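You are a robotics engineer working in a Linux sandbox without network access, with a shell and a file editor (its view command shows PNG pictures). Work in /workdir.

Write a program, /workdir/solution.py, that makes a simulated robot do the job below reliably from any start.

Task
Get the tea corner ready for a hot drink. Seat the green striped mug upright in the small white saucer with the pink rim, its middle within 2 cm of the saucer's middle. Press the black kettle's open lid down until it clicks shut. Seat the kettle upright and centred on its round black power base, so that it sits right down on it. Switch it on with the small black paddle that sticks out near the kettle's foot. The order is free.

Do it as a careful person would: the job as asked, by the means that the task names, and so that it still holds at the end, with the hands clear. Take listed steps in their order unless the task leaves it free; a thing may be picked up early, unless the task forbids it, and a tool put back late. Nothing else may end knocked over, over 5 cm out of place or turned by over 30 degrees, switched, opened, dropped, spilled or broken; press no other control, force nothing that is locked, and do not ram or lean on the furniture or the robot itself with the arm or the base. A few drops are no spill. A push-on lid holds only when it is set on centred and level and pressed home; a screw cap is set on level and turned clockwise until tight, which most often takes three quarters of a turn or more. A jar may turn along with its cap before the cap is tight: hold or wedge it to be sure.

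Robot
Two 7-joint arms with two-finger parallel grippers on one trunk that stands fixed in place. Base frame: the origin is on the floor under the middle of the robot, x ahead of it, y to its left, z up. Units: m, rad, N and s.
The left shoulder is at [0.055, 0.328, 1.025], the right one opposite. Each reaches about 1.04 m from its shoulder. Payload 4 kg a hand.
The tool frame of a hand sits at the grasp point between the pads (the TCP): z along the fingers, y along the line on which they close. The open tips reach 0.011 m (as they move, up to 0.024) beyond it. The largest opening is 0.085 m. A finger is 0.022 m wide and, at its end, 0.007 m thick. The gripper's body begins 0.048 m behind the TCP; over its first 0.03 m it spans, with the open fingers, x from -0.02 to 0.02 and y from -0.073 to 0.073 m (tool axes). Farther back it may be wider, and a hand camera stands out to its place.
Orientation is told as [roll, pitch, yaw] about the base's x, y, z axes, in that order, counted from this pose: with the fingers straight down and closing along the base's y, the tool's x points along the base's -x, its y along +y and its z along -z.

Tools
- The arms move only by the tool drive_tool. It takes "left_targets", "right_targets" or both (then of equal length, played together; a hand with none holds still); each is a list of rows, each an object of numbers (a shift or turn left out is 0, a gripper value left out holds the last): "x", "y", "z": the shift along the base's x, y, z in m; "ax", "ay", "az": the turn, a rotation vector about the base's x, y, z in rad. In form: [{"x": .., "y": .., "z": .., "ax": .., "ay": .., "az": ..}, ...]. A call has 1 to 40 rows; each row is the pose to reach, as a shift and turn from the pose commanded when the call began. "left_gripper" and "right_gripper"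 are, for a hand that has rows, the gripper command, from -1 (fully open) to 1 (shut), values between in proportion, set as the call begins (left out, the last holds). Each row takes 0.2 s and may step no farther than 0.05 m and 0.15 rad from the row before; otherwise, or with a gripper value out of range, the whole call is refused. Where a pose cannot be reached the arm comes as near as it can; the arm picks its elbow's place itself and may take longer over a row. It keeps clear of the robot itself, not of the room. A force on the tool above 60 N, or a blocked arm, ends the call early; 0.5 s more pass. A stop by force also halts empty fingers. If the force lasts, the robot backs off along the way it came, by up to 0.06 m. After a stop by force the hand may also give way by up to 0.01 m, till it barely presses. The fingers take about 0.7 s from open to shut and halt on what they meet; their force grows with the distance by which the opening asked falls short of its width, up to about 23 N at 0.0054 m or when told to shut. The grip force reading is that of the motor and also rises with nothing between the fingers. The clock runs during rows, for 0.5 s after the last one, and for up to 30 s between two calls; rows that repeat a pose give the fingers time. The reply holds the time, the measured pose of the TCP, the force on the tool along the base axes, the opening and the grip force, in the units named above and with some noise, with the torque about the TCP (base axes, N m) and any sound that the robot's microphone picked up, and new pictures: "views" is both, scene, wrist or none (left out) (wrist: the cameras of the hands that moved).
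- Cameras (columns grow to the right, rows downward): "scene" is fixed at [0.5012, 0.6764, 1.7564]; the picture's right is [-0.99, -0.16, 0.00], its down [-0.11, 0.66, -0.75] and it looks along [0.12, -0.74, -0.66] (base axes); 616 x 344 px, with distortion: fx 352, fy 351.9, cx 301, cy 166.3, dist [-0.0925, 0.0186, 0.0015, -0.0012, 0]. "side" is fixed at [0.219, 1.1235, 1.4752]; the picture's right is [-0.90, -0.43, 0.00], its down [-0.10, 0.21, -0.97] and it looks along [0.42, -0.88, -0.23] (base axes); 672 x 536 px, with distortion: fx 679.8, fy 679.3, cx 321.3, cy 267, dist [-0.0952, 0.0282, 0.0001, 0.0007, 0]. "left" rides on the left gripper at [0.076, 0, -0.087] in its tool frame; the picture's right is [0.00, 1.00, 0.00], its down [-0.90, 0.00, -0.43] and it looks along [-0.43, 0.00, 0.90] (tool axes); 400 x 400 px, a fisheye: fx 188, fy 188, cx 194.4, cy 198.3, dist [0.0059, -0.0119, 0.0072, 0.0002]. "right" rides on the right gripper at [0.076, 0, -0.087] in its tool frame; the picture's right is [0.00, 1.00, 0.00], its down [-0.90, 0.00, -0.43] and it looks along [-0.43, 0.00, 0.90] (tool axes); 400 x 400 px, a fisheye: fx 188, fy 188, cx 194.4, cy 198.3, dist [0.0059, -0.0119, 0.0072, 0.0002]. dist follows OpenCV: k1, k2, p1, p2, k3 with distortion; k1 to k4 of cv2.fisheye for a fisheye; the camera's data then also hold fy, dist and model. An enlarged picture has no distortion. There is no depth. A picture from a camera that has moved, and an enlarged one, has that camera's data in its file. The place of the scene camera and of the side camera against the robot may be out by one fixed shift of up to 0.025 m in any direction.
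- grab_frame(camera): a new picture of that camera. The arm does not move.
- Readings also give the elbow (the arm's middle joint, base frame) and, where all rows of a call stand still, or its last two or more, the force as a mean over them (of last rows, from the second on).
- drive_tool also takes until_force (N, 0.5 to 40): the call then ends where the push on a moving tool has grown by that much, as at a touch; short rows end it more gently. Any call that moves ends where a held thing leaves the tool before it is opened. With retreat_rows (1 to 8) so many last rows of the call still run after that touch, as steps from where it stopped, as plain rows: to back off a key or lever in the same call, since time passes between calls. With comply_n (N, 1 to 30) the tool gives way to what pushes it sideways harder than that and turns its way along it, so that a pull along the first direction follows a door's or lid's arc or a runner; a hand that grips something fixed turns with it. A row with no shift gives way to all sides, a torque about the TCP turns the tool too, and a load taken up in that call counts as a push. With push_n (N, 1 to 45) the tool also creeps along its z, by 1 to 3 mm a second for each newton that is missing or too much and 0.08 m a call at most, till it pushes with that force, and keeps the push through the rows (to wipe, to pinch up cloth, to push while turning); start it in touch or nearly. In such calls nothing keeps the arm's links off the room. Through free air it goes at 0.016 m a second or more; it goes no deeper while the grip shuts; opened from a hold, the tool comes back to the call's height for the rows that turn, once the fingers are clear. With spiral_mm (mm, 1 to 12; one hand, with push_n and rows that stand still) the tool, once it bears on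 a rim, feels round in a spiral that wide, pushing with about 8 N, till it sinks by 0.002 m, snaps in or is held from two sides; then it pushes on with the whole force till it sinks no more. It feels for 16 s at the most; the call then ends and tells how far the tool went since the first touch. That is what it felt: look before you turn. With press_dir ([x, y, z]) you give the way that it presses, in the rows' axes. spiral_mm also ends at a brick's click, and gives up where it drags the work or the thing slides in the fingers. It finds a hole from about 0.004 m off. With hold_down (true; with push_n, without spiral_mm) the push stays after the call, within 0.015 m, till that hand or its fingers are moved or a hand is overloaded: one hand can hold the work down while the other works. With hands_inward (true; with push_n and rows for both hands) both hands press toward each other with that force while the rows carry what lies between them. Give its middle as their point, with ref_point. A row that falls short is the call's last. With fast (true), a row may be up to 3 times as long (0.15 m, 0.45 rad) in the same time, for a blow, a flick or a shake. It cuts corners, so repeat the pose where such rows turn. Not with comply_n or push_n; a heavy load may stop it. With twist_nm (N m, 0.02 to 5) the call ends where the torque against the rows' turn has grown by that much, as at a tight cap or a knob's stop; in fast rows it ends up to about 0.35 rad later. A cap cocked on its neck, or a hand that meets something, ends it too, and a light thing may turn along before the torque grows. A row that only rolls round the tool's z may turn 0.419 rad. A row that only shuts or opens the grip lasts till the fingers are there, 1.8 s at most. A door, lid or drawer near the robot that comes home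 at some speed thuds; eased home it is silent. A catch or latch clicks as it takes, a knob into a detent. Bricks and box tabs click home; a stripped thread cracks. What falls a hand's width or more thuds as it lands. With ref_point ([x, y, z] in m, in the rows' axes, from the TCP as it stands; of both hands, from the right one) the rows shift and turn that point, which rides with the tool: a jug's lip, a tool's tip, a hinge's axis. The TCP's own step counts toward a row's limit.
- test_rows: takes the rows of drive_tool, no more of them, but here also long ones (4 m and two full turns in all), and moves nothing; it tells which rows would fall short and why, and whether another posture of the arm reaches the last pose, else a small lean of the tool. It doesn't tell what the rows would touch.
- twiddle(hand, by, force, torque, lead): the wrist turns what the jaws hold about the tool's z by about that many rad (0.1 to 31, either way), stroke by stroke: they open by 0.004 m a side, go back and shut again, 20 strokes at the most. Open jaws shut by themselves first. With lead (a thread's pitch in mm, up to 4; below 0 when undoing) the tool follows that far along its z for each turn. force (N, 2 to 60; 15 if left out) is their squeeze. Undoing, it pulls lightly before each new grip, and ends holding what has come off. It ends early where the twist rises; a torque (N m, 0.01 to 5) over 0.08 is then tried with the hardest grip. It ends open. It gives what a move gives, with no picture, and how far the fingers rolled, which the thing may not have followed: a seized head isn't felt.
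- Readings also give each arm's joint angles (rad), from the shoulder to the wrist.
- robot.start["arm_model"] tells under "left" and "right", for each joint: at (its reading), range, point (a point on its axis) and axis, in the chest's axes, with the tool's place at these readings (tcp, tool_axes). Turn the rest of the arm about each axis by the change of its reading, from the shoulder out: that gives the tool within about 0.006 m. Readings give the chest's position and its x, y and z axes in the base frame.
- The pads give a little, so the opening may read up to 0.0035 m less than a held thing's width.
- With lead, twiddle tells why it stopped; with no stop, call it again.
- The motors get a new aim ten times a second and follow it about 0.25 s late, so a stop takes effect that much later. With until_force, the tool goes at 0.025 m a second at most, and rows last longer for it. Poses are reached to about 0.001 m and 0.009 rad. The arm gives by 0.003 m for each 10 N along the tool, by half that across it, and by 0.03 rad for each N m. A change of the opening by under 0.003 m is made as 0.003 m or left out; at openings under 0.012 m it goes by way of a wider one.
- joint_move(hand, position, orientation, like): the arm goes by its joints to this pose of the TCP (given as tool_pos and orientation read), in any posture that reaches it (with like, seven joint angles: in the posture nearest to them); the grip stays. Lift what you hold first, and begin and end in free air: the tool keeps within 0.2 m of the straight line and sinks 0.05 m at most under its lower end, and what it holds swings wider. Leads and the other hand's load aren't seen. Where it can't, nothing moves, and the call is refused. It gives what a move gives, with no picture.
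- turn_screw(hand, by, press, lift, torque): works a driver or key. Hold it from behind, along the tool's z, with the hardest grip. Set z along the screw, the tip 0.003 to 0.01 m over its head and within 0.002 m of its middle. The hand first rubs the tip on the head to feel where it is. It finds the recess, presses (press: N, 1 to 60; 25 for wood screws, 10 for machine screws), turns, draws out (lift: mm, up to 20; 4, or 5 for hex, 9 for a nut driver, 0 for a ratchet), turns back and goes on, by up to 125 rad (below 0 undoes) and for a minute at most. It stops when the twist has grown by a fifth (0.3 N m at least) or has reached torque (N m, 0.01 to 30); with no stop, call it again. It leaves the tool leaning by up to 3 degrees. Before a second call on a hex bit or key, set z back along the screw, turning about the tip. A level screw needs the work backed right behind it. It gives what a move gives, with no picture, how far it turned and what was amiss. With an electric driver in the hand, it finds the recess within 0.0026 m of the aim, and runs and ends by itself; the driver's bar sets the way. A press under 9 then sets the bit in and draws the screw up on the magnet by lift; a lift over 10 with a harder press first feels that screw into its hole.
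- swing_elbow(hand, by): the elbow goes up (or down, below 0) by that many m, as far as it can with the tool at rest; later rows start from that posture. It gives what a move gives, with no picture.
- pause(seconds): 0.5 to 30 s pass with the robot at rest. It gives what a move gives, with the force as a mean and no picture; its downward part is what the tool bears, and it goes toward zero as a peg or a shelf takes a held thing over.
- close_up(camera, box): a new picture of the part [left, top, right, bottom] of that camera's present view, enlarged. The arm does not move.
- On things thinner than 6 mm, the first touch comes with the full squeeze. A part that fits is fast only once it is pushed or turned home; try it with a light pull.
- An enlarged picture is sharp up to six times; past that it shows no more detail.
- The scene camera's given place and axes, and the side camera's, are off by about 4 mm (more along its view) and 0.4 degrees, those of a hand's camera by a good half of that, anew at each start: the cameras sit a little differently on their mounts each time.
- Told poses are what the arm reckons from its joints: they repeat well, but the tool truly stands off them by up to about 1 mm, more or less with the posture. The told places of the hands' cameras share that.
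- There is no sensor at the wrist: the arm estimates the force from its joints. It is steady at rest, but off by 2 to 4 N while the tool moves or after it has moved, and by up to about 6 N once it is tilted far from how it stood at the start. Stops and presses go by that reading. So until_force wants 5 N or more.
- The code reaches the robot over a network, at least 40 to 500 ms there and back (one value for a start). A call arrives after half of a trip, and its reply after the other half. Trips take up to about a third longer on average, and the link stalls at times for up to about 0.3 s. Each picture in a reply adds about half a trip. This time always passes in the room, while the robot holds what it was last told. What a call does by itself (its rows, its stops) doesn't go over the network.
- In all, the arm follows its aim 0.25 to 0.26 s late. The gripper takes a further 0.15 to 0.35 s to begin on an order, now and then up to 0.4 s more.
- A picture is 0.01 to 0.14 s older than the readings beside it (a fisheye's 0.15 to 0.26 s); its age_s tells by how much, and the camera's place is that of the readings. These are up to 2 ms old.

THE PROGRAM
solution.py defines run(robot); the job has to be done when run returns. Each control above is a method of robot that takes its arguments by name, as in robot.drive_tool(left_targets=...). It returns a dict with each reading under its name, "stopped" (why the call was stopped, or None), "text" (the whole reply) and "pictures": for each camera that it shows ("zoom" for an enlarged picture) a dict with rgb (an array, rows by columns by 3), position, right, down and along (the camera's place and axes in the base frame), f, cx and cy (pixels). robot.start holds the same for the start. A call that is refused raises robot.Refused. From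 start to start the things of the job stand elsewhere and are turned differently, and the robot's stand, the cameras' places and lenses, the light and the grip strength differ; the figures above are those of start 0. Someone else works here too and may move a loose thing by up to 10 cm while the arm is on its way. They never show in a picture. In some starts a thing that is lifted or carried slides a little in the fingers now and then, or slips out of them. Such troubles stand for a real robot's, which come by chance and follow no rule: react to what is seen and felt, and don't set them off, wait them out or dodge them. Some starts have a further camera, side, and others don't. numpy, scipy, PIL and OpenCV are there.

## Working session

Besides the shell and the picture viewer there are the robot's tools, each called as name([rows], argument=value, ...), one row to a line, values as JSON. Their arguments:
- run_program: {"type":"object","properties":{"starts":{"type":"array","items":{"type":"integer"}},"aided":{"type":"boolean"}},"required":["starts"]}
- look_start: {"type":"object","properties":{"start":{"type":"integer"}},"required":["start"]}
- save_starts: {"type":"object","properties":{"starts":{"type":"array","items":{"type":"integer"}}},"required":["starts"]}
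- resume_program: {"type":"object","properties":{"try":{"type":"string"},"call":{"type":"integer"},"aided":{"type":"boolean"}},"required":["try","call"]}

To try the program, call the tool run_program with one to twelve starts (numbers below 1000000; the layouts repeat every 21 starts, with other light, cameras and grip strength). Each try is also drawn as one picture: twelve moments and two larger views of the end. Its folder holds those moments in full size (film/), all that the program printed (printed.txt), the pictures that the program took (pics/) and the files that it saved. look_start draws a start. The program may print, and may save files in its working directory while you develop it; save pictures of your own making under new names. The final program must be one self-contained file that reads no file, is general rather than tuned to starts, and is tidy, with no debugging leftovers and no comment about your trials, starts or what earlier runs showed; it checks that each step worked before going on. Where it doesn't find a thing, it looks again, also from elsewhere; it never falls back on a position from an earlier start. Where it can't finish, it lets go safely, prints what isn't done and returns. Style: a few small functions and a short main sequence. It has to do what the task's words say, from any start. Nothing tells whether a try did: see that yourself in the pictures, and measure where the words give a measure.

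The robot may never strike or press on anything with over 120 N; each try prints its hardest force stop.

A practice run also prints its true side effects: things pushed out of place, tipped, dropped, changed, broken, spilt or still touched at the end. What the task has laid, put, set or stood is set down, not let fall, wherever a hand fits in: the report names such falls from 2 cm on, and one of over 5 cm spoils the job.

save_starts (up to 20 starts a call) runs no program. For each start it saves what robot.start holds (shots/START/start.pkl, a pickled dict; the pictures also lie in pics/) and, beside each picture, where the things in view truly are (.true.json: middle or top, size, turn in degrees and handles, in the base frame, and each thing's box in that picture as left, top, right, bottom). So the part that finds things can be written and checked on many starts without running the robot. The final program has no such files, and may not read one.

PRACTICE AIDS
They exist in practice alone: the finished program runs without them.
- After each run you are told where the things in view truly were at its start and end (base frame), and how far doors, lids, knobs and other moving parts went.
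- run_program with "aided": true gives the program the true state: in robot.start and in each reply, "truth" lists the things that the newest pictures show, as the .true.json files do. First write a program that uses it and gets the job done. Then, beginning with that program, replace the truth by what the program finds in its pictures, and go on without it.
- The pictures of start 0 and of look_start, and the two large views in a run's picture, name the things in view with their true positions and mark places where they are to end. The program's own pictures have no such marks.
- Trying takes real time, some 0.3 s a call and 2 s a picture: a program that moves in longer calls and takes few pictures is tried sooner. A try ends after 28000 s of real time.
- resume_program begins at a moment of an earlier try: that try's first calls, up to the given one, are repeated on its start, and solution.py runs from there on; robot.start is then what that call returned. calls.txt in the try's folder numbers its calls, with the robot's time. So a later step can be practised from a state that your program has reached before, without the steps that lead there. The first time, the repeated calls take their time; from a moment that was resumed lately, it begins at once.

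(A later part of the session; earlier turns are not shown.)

View /workdir/v/scene0.png

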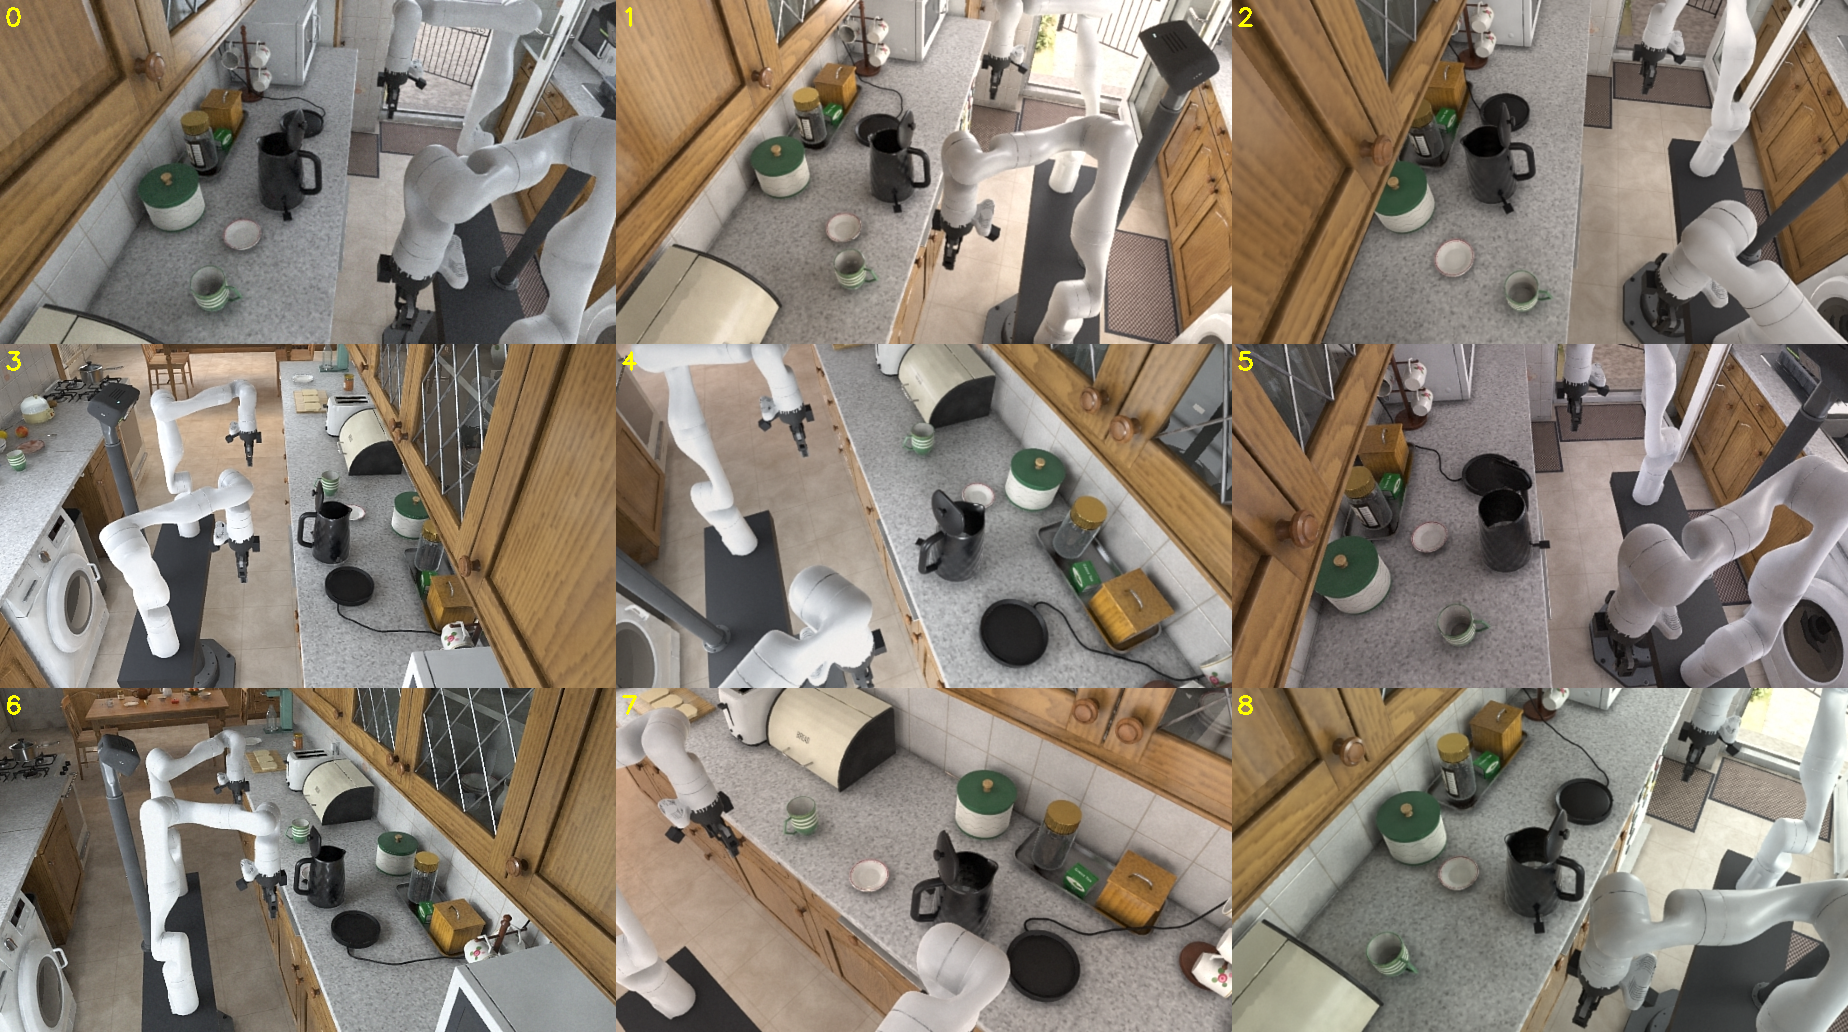

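View /workdir/v/scene1.png

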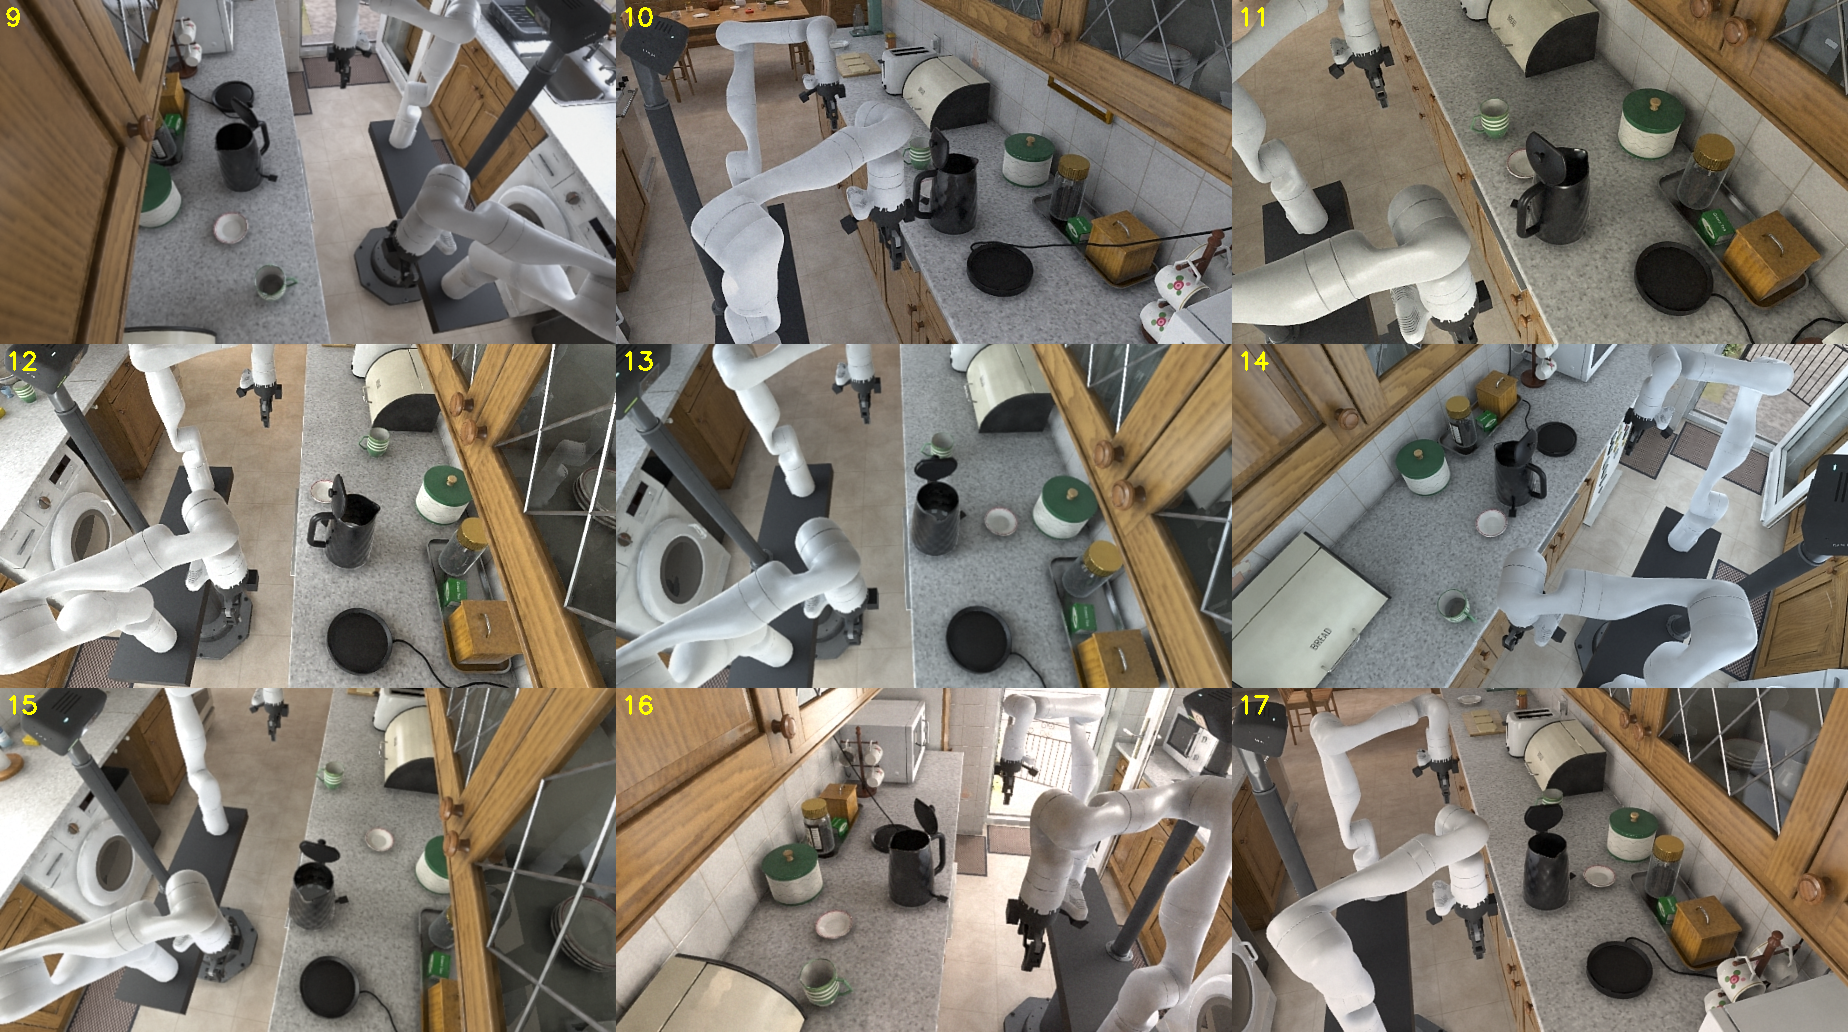

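```bash
cd /workdir; python3 -c "
import pickle,numpy as np,cv2
ims=[]
for i in range(21):
    s=pickle.load(open(f'shots/{i}/start.pkl','rb'))
    p=s['pictures']['side']
    print(i,p['position'],p['along'],p['f'],p['rgb'].shape)
    im=p['rgb'][...,::-1].copy()
    im=cv2.resize(im,(616,492))
    cv2.putText(im,str(i),(5,25),0,0.8,(0,255,255),2)
    ims.append(im)
for k,a in enumerate((0,6,12,18)):
    x=ims[a:a+6]
    while len(x)%3: x.append(x[0]*0)
    cv2.imwrite(f'v/side{k}.png',np.vstack([np.hstack(x[j:j+3]) for j in range(0,len(x),3)]))
"; grep -- '^---' tab.txt | tail -10
```

```text
0 [0.219  1.1235 1.4752] [ 0.4193 -0.8775 -0.233 ] 679.8 (536, 672, 3)
1 [0.4194 1.5732 1.7051] [ 0.0882 -0.9387 -0.3333] 679.8 (536, 672, 3)
2 [0.1275 1.0691 1.6252] [ 0.4784 -0.8007 -0.3605] 679.8 (536, 672, 3)
3 [ 0.5031 -0.7675  1.5445] [ 0.0515  0.8858 -0.4612] 518.5 (536, 672, 3)
4 [ 0.3572 -1.4832  1.7994] [ 0.1506  0.8994 -0.4103] 679.8 (536, 672, 3)
5 [0.6331 1.1346 1.5549] [-0.0455 -0.9505 -0.3075] 679.8 (536, 672, 3)
6 [-0.0289  0.6397  1.4809] [ 0.6579 -0.6828 -0.3178] 611.5 (536, 672, 3)
7 [0.7083 0.0131 2.1167] [-0.185   0.0305 -0.9823] 651.0 (536, 672, 3)
8 [ 0.3575 -1.101   1.7104] [ 0.1367  0.89   -0.435 ] 679.8 (536, 672, 3)
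9 [0.4942 1.172  1.5281] [ 0.1163 -0.9495 -0.2915] 679.8 (536, 672, 3)
10 [ 0.6369 -0.0747  2.0732] [-0.1039  0.1236 -0.9869] 532.4 (536, 672, 3)
11 [0.7018 0.8555 1.4802] [-0.1958 -0.9229 -0.3316] 587.4 (536, 672, 3)
12 [0.4859 0.1983 2.1147] [ 0.1    -0.1524 -0.9833] 618.1 (536, 672, 3)
13 [0.3605 0.0388 2.0531] [ 0.1751 -0.0139 -0.9844] 679.8 (536, 672, 3)
14 [0.9437 0.8268 1.3506] [-0.541  -0.8173 -0.1984] 589.5 (536, 672, 3)
15 [0.3291 0.0639 2.1373] [ 0.161   0.0516 -0.9856] 589.6 (536, 672, 3)
16 [-0.0049  1.4777  1.7883] [ 0.3993 -0.8427 -0.3612] 679.8 (536, 672, 3)
17 [0.5131 0.0391 2.1278] [ 0.0605 -0.0019 -0.9982] 621.4 (536, 672, 3)
18 [-0.2333  1.0082  1.5452] [ 0.6463 -0.7129 -0.2722] 679.8 (536, 672, 3)
19 [0.5364 1.5573 1.747 ] [-0.0034 -0.9373 -0.3484] 679.8 (536, 672, 3)
20 [ 0.5004 -0.0889  2.1286] [ 0.1036  0.0417 -0.9937] 530.9 (536, 672, 3)
--- 30 ['scene', 'right', 'left', 'side'] [0.642  0.7349 2.2198] [-0.0241 -0.5541 -0.8321] 438.1 (344, 616, 3) [0.3737, 0.3353, 1.1295] [0.3739, -0.3354, 1.1289] [0.0001, 0.0, 1.0247]
--- 31 ['scene', 'right', 'left', 'side'] [0.6418 0.9228 2.0016] [-0.1018 -0.7372 -0.668 ] 438.1 (344, 616, 3) [0.3732, 0.3345, 1.1292] [0.3732, -0.3356, 1.1292] [-0.0, 0.0001, 1.0248]
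--- 32 ['scene', 'right', 'left', 'side'] [0.4349 0.5174 1.9409] [ 0.1032 -0.5694 -0.8155] 382.2 (344, 616, 3) [0.3731, 0.3343, 1.1289] [0.3741, -0.3353, 1.1296] [0.0, 0.0, 1.0247]
--- 33 ['scene', 'right', 'left', 'side'] [0.2593 0.9165 2.0514] [ 0.2755 -0.6773 -0.6822] 438.1 (344, 616, 3) [0.3735, 0.3352, 1.1289] [0.3741, -0.3354, 1.1294] [-0.0, 0.0002, 1.0248]
--- 34 ['scene', 'right', 'left', 'side'] [ 0.5431 -0.6427  1.8211] [-0.0095  0.6425 -0.7663] 326.5 (344, 616, 3) [0.3732, 0.3355, 1.1291] [0.3737, -0.3352, 1.1294] [-0.0001, 0.0, 1.0246]
--- 35 ['scene', 'right', 'left', 'side'] [ 0.3544 -0.7592  1.644 ] [ 0.2139  0.7937 -0.5694] 341.7 (344, 616, 3) [0.3735, 0.3351, 1.1289] [0.3739, -0.3362, 1.1289] [-0.0, -0.0, 1.0251]
--- 36 ['scene', 'right', 'left', 'side'] [ 0.4596 -0.4642  1.9724] [ 0.035   0.5047 -0.8626] 322.0 (344, 616, 3) [0.312, 0.558, 1.1292] [0.374, -0.3358, 1.1293] [-0.0001, -0.0, 1.0248]
--- 37 ['scene', 'right', 'left', 'side'] [0.6445 0.7939 1.7391] [-0.0345 -0.7595 -0.6496] 325.4 (344, 616, 3) [0.3739, 0.3352, 1.1294] [0.3736, -0.3352, 1.1293] [-0.0, -0.0001, 1.0248]
--- 38 ['scene', 'right', 'left', 'side'] [ 0.547  -0.5603  1.9265] [ 0.0222  0.5423 -0.8399] 329.6 (344, 616, 3) [0.3737, 0.3353, 1.1296] [0.3738, -0.3357, 1.129] [-0.0, 0.0, 1.0249]
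--- 39 ['scene', 'right', 'left', 'side'] [ 0.2582 -0.4975  1.9724] [ 0.3753  0.4717 -0.7979] 438.1 (344, 616, 3) [0.374, 0.3353, 1.1294] [0.3739, -0.3354, 1.1295] [-0.0002, -0.0001, 1.0249]
```

View /workdir/v/side0.png

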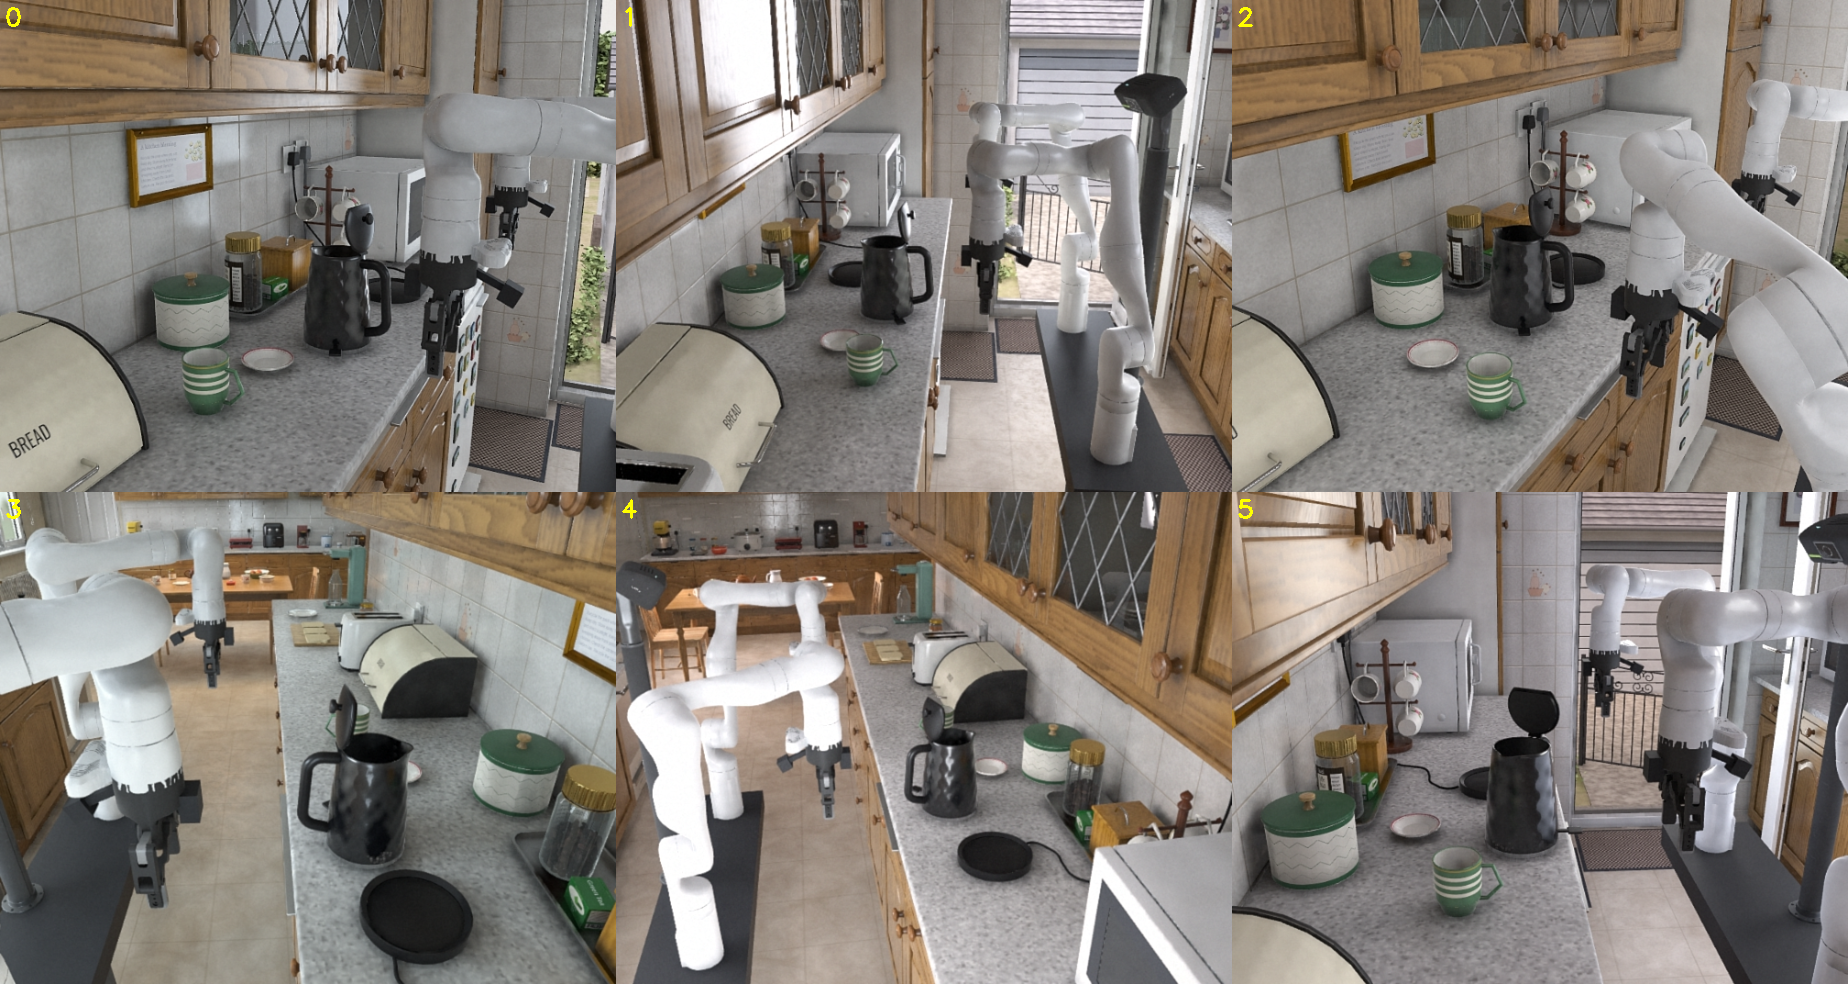

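```bash
cd /workdir; cat > solution.py <<'E'
import pickle, numpy as np
def proj(p,X):
    d=np.asarray(X)-p['position']
    x,y,z=d@p['right'],d@p['down'],d@p['along']
    return np.array([p['cx']+p['f']*x/z,p['cy']+p['f']*y/z]),z
def run(robot):
    s=robot.start
    print(s.keys()); print(s['truth'])
    out={'truth':s['truth']}
    tr=s['truth']
    if isinstance(tr,dict): tr=tr.get('things',tr)
    p=s['pictures']['side']
    for t in tr:
        r={'kettle':0.2,'green mug':0.09,'rose saucer':0.09,'kettle base':0.12,'kettle switch':0.07,'kettle lid':0.1}[t['name']]
        c=np.array(t.get('centre',t.get('top')))
        if t['name']=='kettle': c[2]+=0.05
        if t['name']=='kettle base' and 'top' not in t: continue
        uv,z=proj(p,c); h=r*p['f']/z
        box=[int(max(0,uv[0]-h)),int(max(0,uv[1]-h)),int(min(671,uv[0]+h)),int(min(535,uv[1]+h))]
        try:
            rep=robot.close_up(camera='side',box=box)
            out[t['name']]=rep['pictures']['zoom']
            print(t['name'],box,rep['text'],{k:(v if k!='rgb' else v.shape) for k,v in rep['pictures']['zoom'].items()})
        except robot.Refused as e: print('refused',e)
    pickle.dump(out,open('zooms.pkl','wb'))
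E
```

```text
(no output)
```

run_program(starts=[0,3,13], aided=true)

```text
start 0: the program ran to its end; ended at 1 s after 6 calls; force stops 0; side effects: none; picture: runs/003_start0/film.png
truly, at the start (base frame, m): green mug middle [0.757, 0.305, 0.993], turned 180.0 degrees; rose saucer middle [0.761, 0.11, 0.955], turned 78.0 degrees; kettle lid middle [0.634, -0.06, 1.209], turned to 81.9 degrees (shut 0.0, open 82.0); kettle middle [0.657, -0.063, 1.047], turned 170.0 degrees; kettle base top [0.682, -0.449, 0.962], turned 103.0 degrees; kettle switch middle [0.648, 0.033, 0.967], turned to -0.0 degrees (shut 0.0, open 14.0); kettle base middle [0.682, -0.449, 0.956], turned 173.0 degrees
truly, at the end (base frame, m): green mug middle [0.757, 0.305, 0.993], turned 180.0 degrees; rose saucer middle [0.761, 0.11, 0.955], turned 78.0 degrees; kettle lid middle [0.634, -0.06, 1.209], turned to 81.9 degrees (shut 0.0, open 82.0); kettle middle [0.657, -0.063, 1.047], turned 170.0 degrees; kettle base top [0.682, -0.449, 0.962], turned 103.0 degrees; kettle switch middle [0.648, 0.033, 0.967], turned to -0.0 degrees (shut 0.0, open 14.0); kettle base middle [0.682, -0.449, 0.956], turned 173.0 degrees
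truly, parts that move: kettle lid turns from 0 (shut) to 82 (open) degrees: 81.9 at the start, 81.9 to 81.9 on the way, 81.9 at the end; kettle switch turns from 0 (shut) to 14 (open) degrees: -0 at the start, -0 to -0 on the way, -0 at the end
andles': [[0.571, -0.048, 1.064]]}, {'name': 'kettle base', 'top': [0.682, -0.449, 0.962], 'size': [0.02, 0.02], 'yaw': 103.0}, {'name': 'kettle switch', 'centre': [0.648, 0.033, 0.967], 'handles': [[0.646, 0.038, 0.971]], 'moves': 'turns', 'axis': [-0.94, -0.34, 0.0], 'pivot': [0.662, -0.004, 0.967], 'now': -0.0, 'shut_open': [0.0, 14.0]}, {'name': 'kettle base', 'centre': [0.682, -0.449, 0.956], 'size': [0.172, 0.172, 0.023], 'yaw': 173.0, 'tilt': 0, 'foot_top_z': [0.945, 0.968]}]
green mug [178, 365, 293, 481] 4.52 times; it has an f, cx and cy of its own {'position': array([0.219 , 1.1235, 1.4752]), 'right': array([-0.9023, -0.4311,  0.    ]), 'down': array([-0.1004,  0.2102, -0.9725]), 'along': array([ 0.4193, -0.8775, -0.233 ]), 'f': 3075.6, 'cx': 729.0, 'cy': -444.9, 'age_s': 0.089, 'rgb': (538, 672, 3)}
rose saucer [243, 348, 342, 447] 5.35 times; it has an f, cx and cy of its own {'position': array([0.219 , 1.1235, 1.4752]), 'right': array([-0.9023, -0.4311,  0.    ]), 'down': array([-0.1004,  0.2102, -0.9725]), 'along': array([ 0.4193, -0.8775, -0.233 ]), 'f': 3639.1, 'cx': 491.7, 'cy': -434.5, 'age_s': 0.071, 'rgb': (538, 672, 3)}
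kettle lid [340, 196, 447, 303] 5.00 times; it has an f, cx and cy of its own {'position': array([0.219 , 1.1235, 1.4752]), 'right': array([-0.9023, -0.4311,  0.    ]), 'down': array([-0.1004,  0.2102, -0.9725]), 'along': array([ 0.4193, -0.8775, -0.233 ]), 'f': 3401.7, 'cx': -26.5, 'cy': 356.9, 'age_s': 0.067, 'rgb': (538, 672, 3)}
kettle [277, 201, 485, 409] 2.56 times; it has an f, cx and cy of its own {'position': array([0.219 , 1.1235, 1.4752]), 'right': array([-0.9023, -0.4311,  0.    ]), 'down': array([-0.1004,  0.2102, -0.9725]), 'along': array([ 0.4193, -0.8775, -0.233 ]), 'f': 1741.4, 'cx': 181.3, 'cy': 170.1, 'age_s': 0.073, 'rgb': (538, 672, 3)}
kettle base [377, 267, 473, 364] 5.50 times; it has an f, cx and cy of its own {'position': array([0.219 , 1.1235, 1.4752]), 'right': array([-0.9023, -0.4311,  0.    ]), 'down': array([-0.1004,  0.2102, -0.9725]), 'along': array([ 0.4193, -0.8775, -0.233 ]), 'f': 3740.3, 'cx': -237.4, 'cy': -0.1, 'age_s': 0.066, 'rgb': (538, 672, 3)}
kettle switch [328, 349, 404, 425] 6.99 times; it has an f, cx and cy of its own {'position': array([0.219 , 1.1235, 1.4752]), 'right': array([-0.9023, -0.4311,  0.    ]), 'down': array([-0.1004,  0.2102, -0.9725]), 'along': array([ 0.4193, -0.8775, -0.233 ]), 'f': 4750.0, 'cx': 22.1, 'cy': -574.4, 'age_s': 0.085, 'rgb': (538, 672, 3)}

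start 3: the program ran to its end; ended at 2 s after 6 calls; force stops 0; side effects: none; picture: runs/003_start3/film.png
truly, at the start (base frame, m): green mug middle [0.705, 0.32, 0.993], turned 180.0 degrees; rose saucer middle [0.802, 0.146, 0.955], turned -96.0 degrees; kettle lid middle [0.629, -0.081, 1.209], turned to 81.9 degrees (shut 0.0, open 82.0); kettle middle [0.651, -0.08, 1.047], turned -180.0 degrees; kettle base top [0.724, -0.266, 0.962], turned 120.0 degrees; kettle switch middle [0.627, 0.013, 0.967], turned to -0.0 degrees (shut 0.0, open 14.0); kettle base middle [0.724, -0.266, 0.956], turned -170.0 degrees
truly, at the end (base frame, m): green mug middle [0.705, 0.32, 0.993], turned 180.0 degrees; rose saucer middle [0.802, 0.146, 0.955], turned -96.0 degrees; kettle lid middle [0.629, -0.081, 1.209], turned to 81.9 degrees (shut 0.0, open 82.0); kettle middle [0.651, -0.08, 1.047], turned -180.0 degrees; kettle base top [0.724, -0.266, 0.962], turned 120.0 degrees; kettle switch middle [0.627, 0.013, 0.967], turned to -0.0 degrees (shut 0.0, open 14.0); kettle base middle [0.724, -0.266, 0.956], turned -170.0 degrees
truly, parts that move: kettle lid turns from 0 (shut) to 82 (open) degrees: 81.9 at the start, 81.9 to 81.9 on the way, 81.9 at the end; kettle switch turns from 0 (shut) to 14 (open) degrees: -0 at the start, -0 to -0 on the way, -0 at the end
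-0.08, 1.064]]}, {'name': 'kettle base', 'top': [0.724, -0.266, 0.962], 'size': [0.02, 0.02], 'yaw': 120.0}, {'name': 'kettle switch', 'centre': [0.627, 0.013, 0.967], 'handles': [[0.624, 0.017, 0.971]], 'moves': 'turns', 'axis': [-0.87, -0.5, 0.0], 'pivot': [0.646, -0.021, 0.967], 'now': -0.0, 'shut_open': [0.0, 14.0]}, {'name': 'kettle base', 'centre': [0.724, -0.266, 0.956], 'size': [0.172, 0.172, 0.023], 'yaw': -170.0, 'tilt': 0, 'foot_top_z': [0.945, 0.968]}]
green mug [341, 221, 417, 297] 7.04 times; it has an f, cx and cy of its own {'position': array([ 0.5031, -0.7675,  1.5445]), 'right': array([ 0.9983, -0.058 ,  0.    ]), 'down': array([-0.0268, -0.4604, -0.8873]), 'along': array([ 0.0515,  0.8858, -0.4612]), 'f': 3651.2, 'cx': -71.4, 'cy': 325.3, 'age_s': 0.041, 'rgb': (538, 672, 3)}
rose saucer [394, 269, 479, 354] 6.24 times; it has an f, cx and cy of its own {'position': array([ 0.5031, -0.7675,  1.5445]), 'right': array([ 0.9983, -0.058 ,  0.    ]), 'down': array([-0.0268, -0.4604, -0.8873]), 'along': array([ 0.0515,  0.8858, -0.4612]), 'f': 3237.9, 'cx': -389.3, 'cy': -12.4, 'age_s': 0.045, 'rgb': (538, 672, 3)}
kettle lid [311, 184, 446, 319] 3.95 times; it has an f, cx and cy of its own {'position': array([ 0.5031, -0.7675,  1.5445]), 'right': array([ 0.9983, -0.058 ,  0.    ]), 'down': array([-0.0268, -0.4604, -0.8873]), 'along': array([ 0.0515,  0.8858, -0.4612]), 'f': 2048.7, 'cx': 108.2, 'cy': 330.5, 'age_s': 0.043, 'rgb': (538, 672, 3)}
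kettle [263, 189, 515, 441] 2.09 times; it has an f, cx and cy of its own {'position': array([ 0.5031, -0.7675,  1.5445]), 'right': array([ 0.9983, -0.058 ,  0.    ]), 'down': array([-0.0268, -0.4604, -0.8873]), 'along': array([ 0.0515,  0.8858, -0.4612]), 'f': 1083.0, 'cx': 190.7, 'cy': 165.3, 'age_s': 0.047, 'rgb': (538, 672, 3)}
kettle base [372, 381, 544, 535] 3.27 times; it has an f, cx and cy of its own {'position': array([ 0.5031, -0.7675,  1.5445]), 'right': array([ 0.9983, -0.058 ,  0.    ]), 'down': array([-0.0268, -0.4604, -0.8873]), 'along': array([ 0.0515,  0.8858, -0.4612]), 'f': 1695.5, 'cx': -126.0, 'cy': -375.1, 'age_s': 0.019, 'rgb': (538, 672, 3)}
kettle switch [325, 309, 401, 385] 6.99 times; it has an f, cx and cy of its own {'position': array([ 0.5031, -0.7675,  1.5445]), 'right': array([ 0.9983, -0.058 ,  0.    ]), 'down': array([-0.0268, -0.4604, -0.8873]), 'along': array([ 0.0515,  0.8858, -0.4612]), 'f': 3625.7, 'cx': 42.7, 'cy': -293.9, 'age_s': 0.033, 'rgb': (538, 672, 3)}

start 13: the program ran to its end; ended at 3 s after 6 calls; force stops 0; side effects: none; picture: runs/003_start13/film.png
truly, at the start (base frame, m): green mug middle [0.604, 0.279, 0.993], turned 180.0 degrees; rose saucer middle [0.789, -0.009, 0.955], turned 170.0 degrees; kettle lid middle [0.569, 0.009, 1.209], turned to 81.9 degrees (shut 0.0, open 82.0); kettle middle [0.571, -0.013, 1.047], turned 94.0 degrees; kettle base top [0.664, -0.364, 0.962], turned -144.0 degrees; kettle switch middle [0.662, 0.018, 0.967], turned to -0.0 degrees (shut 0.0, open 14.0); kettle base middle [0.664, -0.364, 0.956], turned -74.0 degrees
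truly, at the end (base frame, m): green mug middle [0.604, 0.279, 0.993], turned 180.0 degrees; rose saucer middle [0.789, -0.009, 0.955], turned 170.0 degrees; kettle lid middle [0.569, 0.009, 1.209], turned to 81.9 degrees (shut 0.0, open 82.0); kettle middle [0.571, -0.013, 1.047], turned 94.0 degrees; kettle base top [0.664, -0.364, 0.962], turned -144.0 degrees; kettle switch middle [0.662, 0.018, 0.967], turned to -0.0 degrees (shut 0.0, open 14.0); kettle base middle [0.664, -0.364, 0.956], turned -74.0 degrees
truly, parts that move: kettle lid turns from 0 (shut) to 82 (open) degrees: 81.9 at the start, 81.9 to 81.9 on the way, 81.9 at the end; kettle switch turns from 0 (shut) to 14 (open) degrees: -0 at the start, -0 to -0 on the way, -0 at the end
15], 'handles': [[0.565, 0.074, 1.064]]}, {'name': 'kettle base', 'top': [0.664, -0.364, 0.962], 'size': [0.02, 0.02], 'yaw': -144.0}, {'name': 'kettle switch', 'centre': [0.662, 0.018, 0.967], 'handles': [[0.666, 0.02, 0.971]], 'moves': 'turns', 'axis': [-0.56, 0.83, 0.0], 'pivot': [0.63, -0.004, 0.967], 'now': -0.0, 'shut_open': [0.0, 14.0]}, {'name': 'kettle base', 'centre': [0.664, -0.364, 0.956], 'size': [0.172, 0.172, 0.023], 'yaw': -74.0, 'tilt': 0, 'foot_top_z': [0.945, 0.968]}]
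green mug [102, 189, 215, 302] 4.70 times; it has an f, cx and cy of its own {'position': array([0.3605, 0.0388, 2.0531]), 'right': array([-0.0792, -0.9969,  0.    ]), 'down': array([-0.9814,  0.078 , -0.1757]), 'along': array([ 0.1751, -0.0139, -0.9844]), 'f': 3195.8, 'cx': 1107.9, 'cy': 371.1, 'age_s': 0.024, 'rgb': (538, 672, 3)}
rose saucer [276, 78, 382, 183] 5.05 times; it has an f, cx and cy of its own {'position': array([0.3605, 0.0388, 2.0531]), 'right': array([-0.0792, -0.9969,  0.    ]), 'down': array([-0.9814,  0.078 , -0.1757]), 'along': array([ 0.1751, -0.0139, -0.9844]), 'f': 3432.5, 'cx': 296.9, 'cy': 962.7, 'age_s': 0.049, 'rgb': (538, 672, 3)}
kettle lid [253, 142, 409, 299] 3.41 times; it has an f, cx and cy of its own {'position': array([0.3605, 0.0388, 2.0531]), 'right': array([-0.0792, -0.9969,  0.    ]), 'down': array([-0.9814,  0.078 , -0.1757]), 'along': array([ 0.1751, -0.0139, -0.9844]), 'f': 2317.0, 'cx': 302.8, 'cy': 428.2, 'age_s': 0.03, 'rgb': (538, 672, 3)}
kettle [206, 98, 484, 376] 1.91 times; it has an f, cx and cy of its own {'position': array([0.3605, 0.0388, 2.0531]), 'right': array([-0.0792, -0.9969,  0.    ]), 'down': array([-0.9814,  0.078 , -0.1757]), 'along': array([ 0.1751, -0.0139, -0.9844]), 'f': 1301.3, 'cx': 289.8, 'cy': 327.2, 'age_s': 0.035, 'rgb': (538, 672, 3)}
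kettle base [475, 112, 619, 256] 3.64 times; it has an f, cx and cy of its own {'position': array([0.3605, 0.0388, 2.0531]), 'right': array([-0.0792, -0.9969,  0.    ]), 'down': array([-0.9814,  0.078 , -0.1757]), 'along': array([ 0.1751, -0.0139, -0.9844]), 'f': 2476.6, 'cx': -499.5, 'cy': 577.7, 'age_s': 0.04, 'rgb': (538, 672, 3)}
kettle switch [276, 159, 361, 244] 6.30 times; it has an f, cx and cy of its own {'position': array([0.3605, 0.0388, 2.0531]), 'right': array([-0.0792, -0.9969,  0.    ]), 'down': array([-0.9814,  0.078 , -0.1757]), 'along': array([ 0.1751, -0.0139, -0.9844]), 'f': 4281.8, 'cx': 353.8, 'cy': 682.7, 'age_s': 0.045, 'rgb': (538, 672, 3)}
```

```bash
cd /workdir; ls runs/* runs/003_start0/pics; python3 -c "
import pickle,numpy as np,cv2
for s in (0,3,13):
    o=pickle.load(open(f'runs/003_start{s}/zooms.pkl','rb'))
    x=[v['rgb'][...,::-1] for k,v in o.items() if k!='truth']
    x=[np.clip(255*(i/255.)**0.7,0,255).astype('uint8') for i in x]
    cv2.imwrite(f'v/z{s}.png',np.vstack([np.hstack(x[:3]),np.hstack(x[3:6])]))
"
```

```text
runs/003_start0:
calls.txt
film
film.png
pics
printed.txt
solution.py
zooms.pkl

runs/003_start0/pics:
000_left.json
000_left.png
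000_right.json
000_right.png
000_scene.json
000_scene.png
000_side.json
000_side.png
001_zoom.json
001_zoom.png
002_zoom.json
002_zoom.png
003_zoom.json
003_zoom.png
004_zoom.json
004_zoom.png
005_zoom.json
005_zoom.png
006_zoom.json
006_zoom.png

runs/003_start13:
calls.txt
film
film.png
pics
printed.txt
solution.py
zooms.pkl

runs/003_start3:
calls.txt
film
film.png
pics
printed.txt
solution.py
zooms.pkl
```

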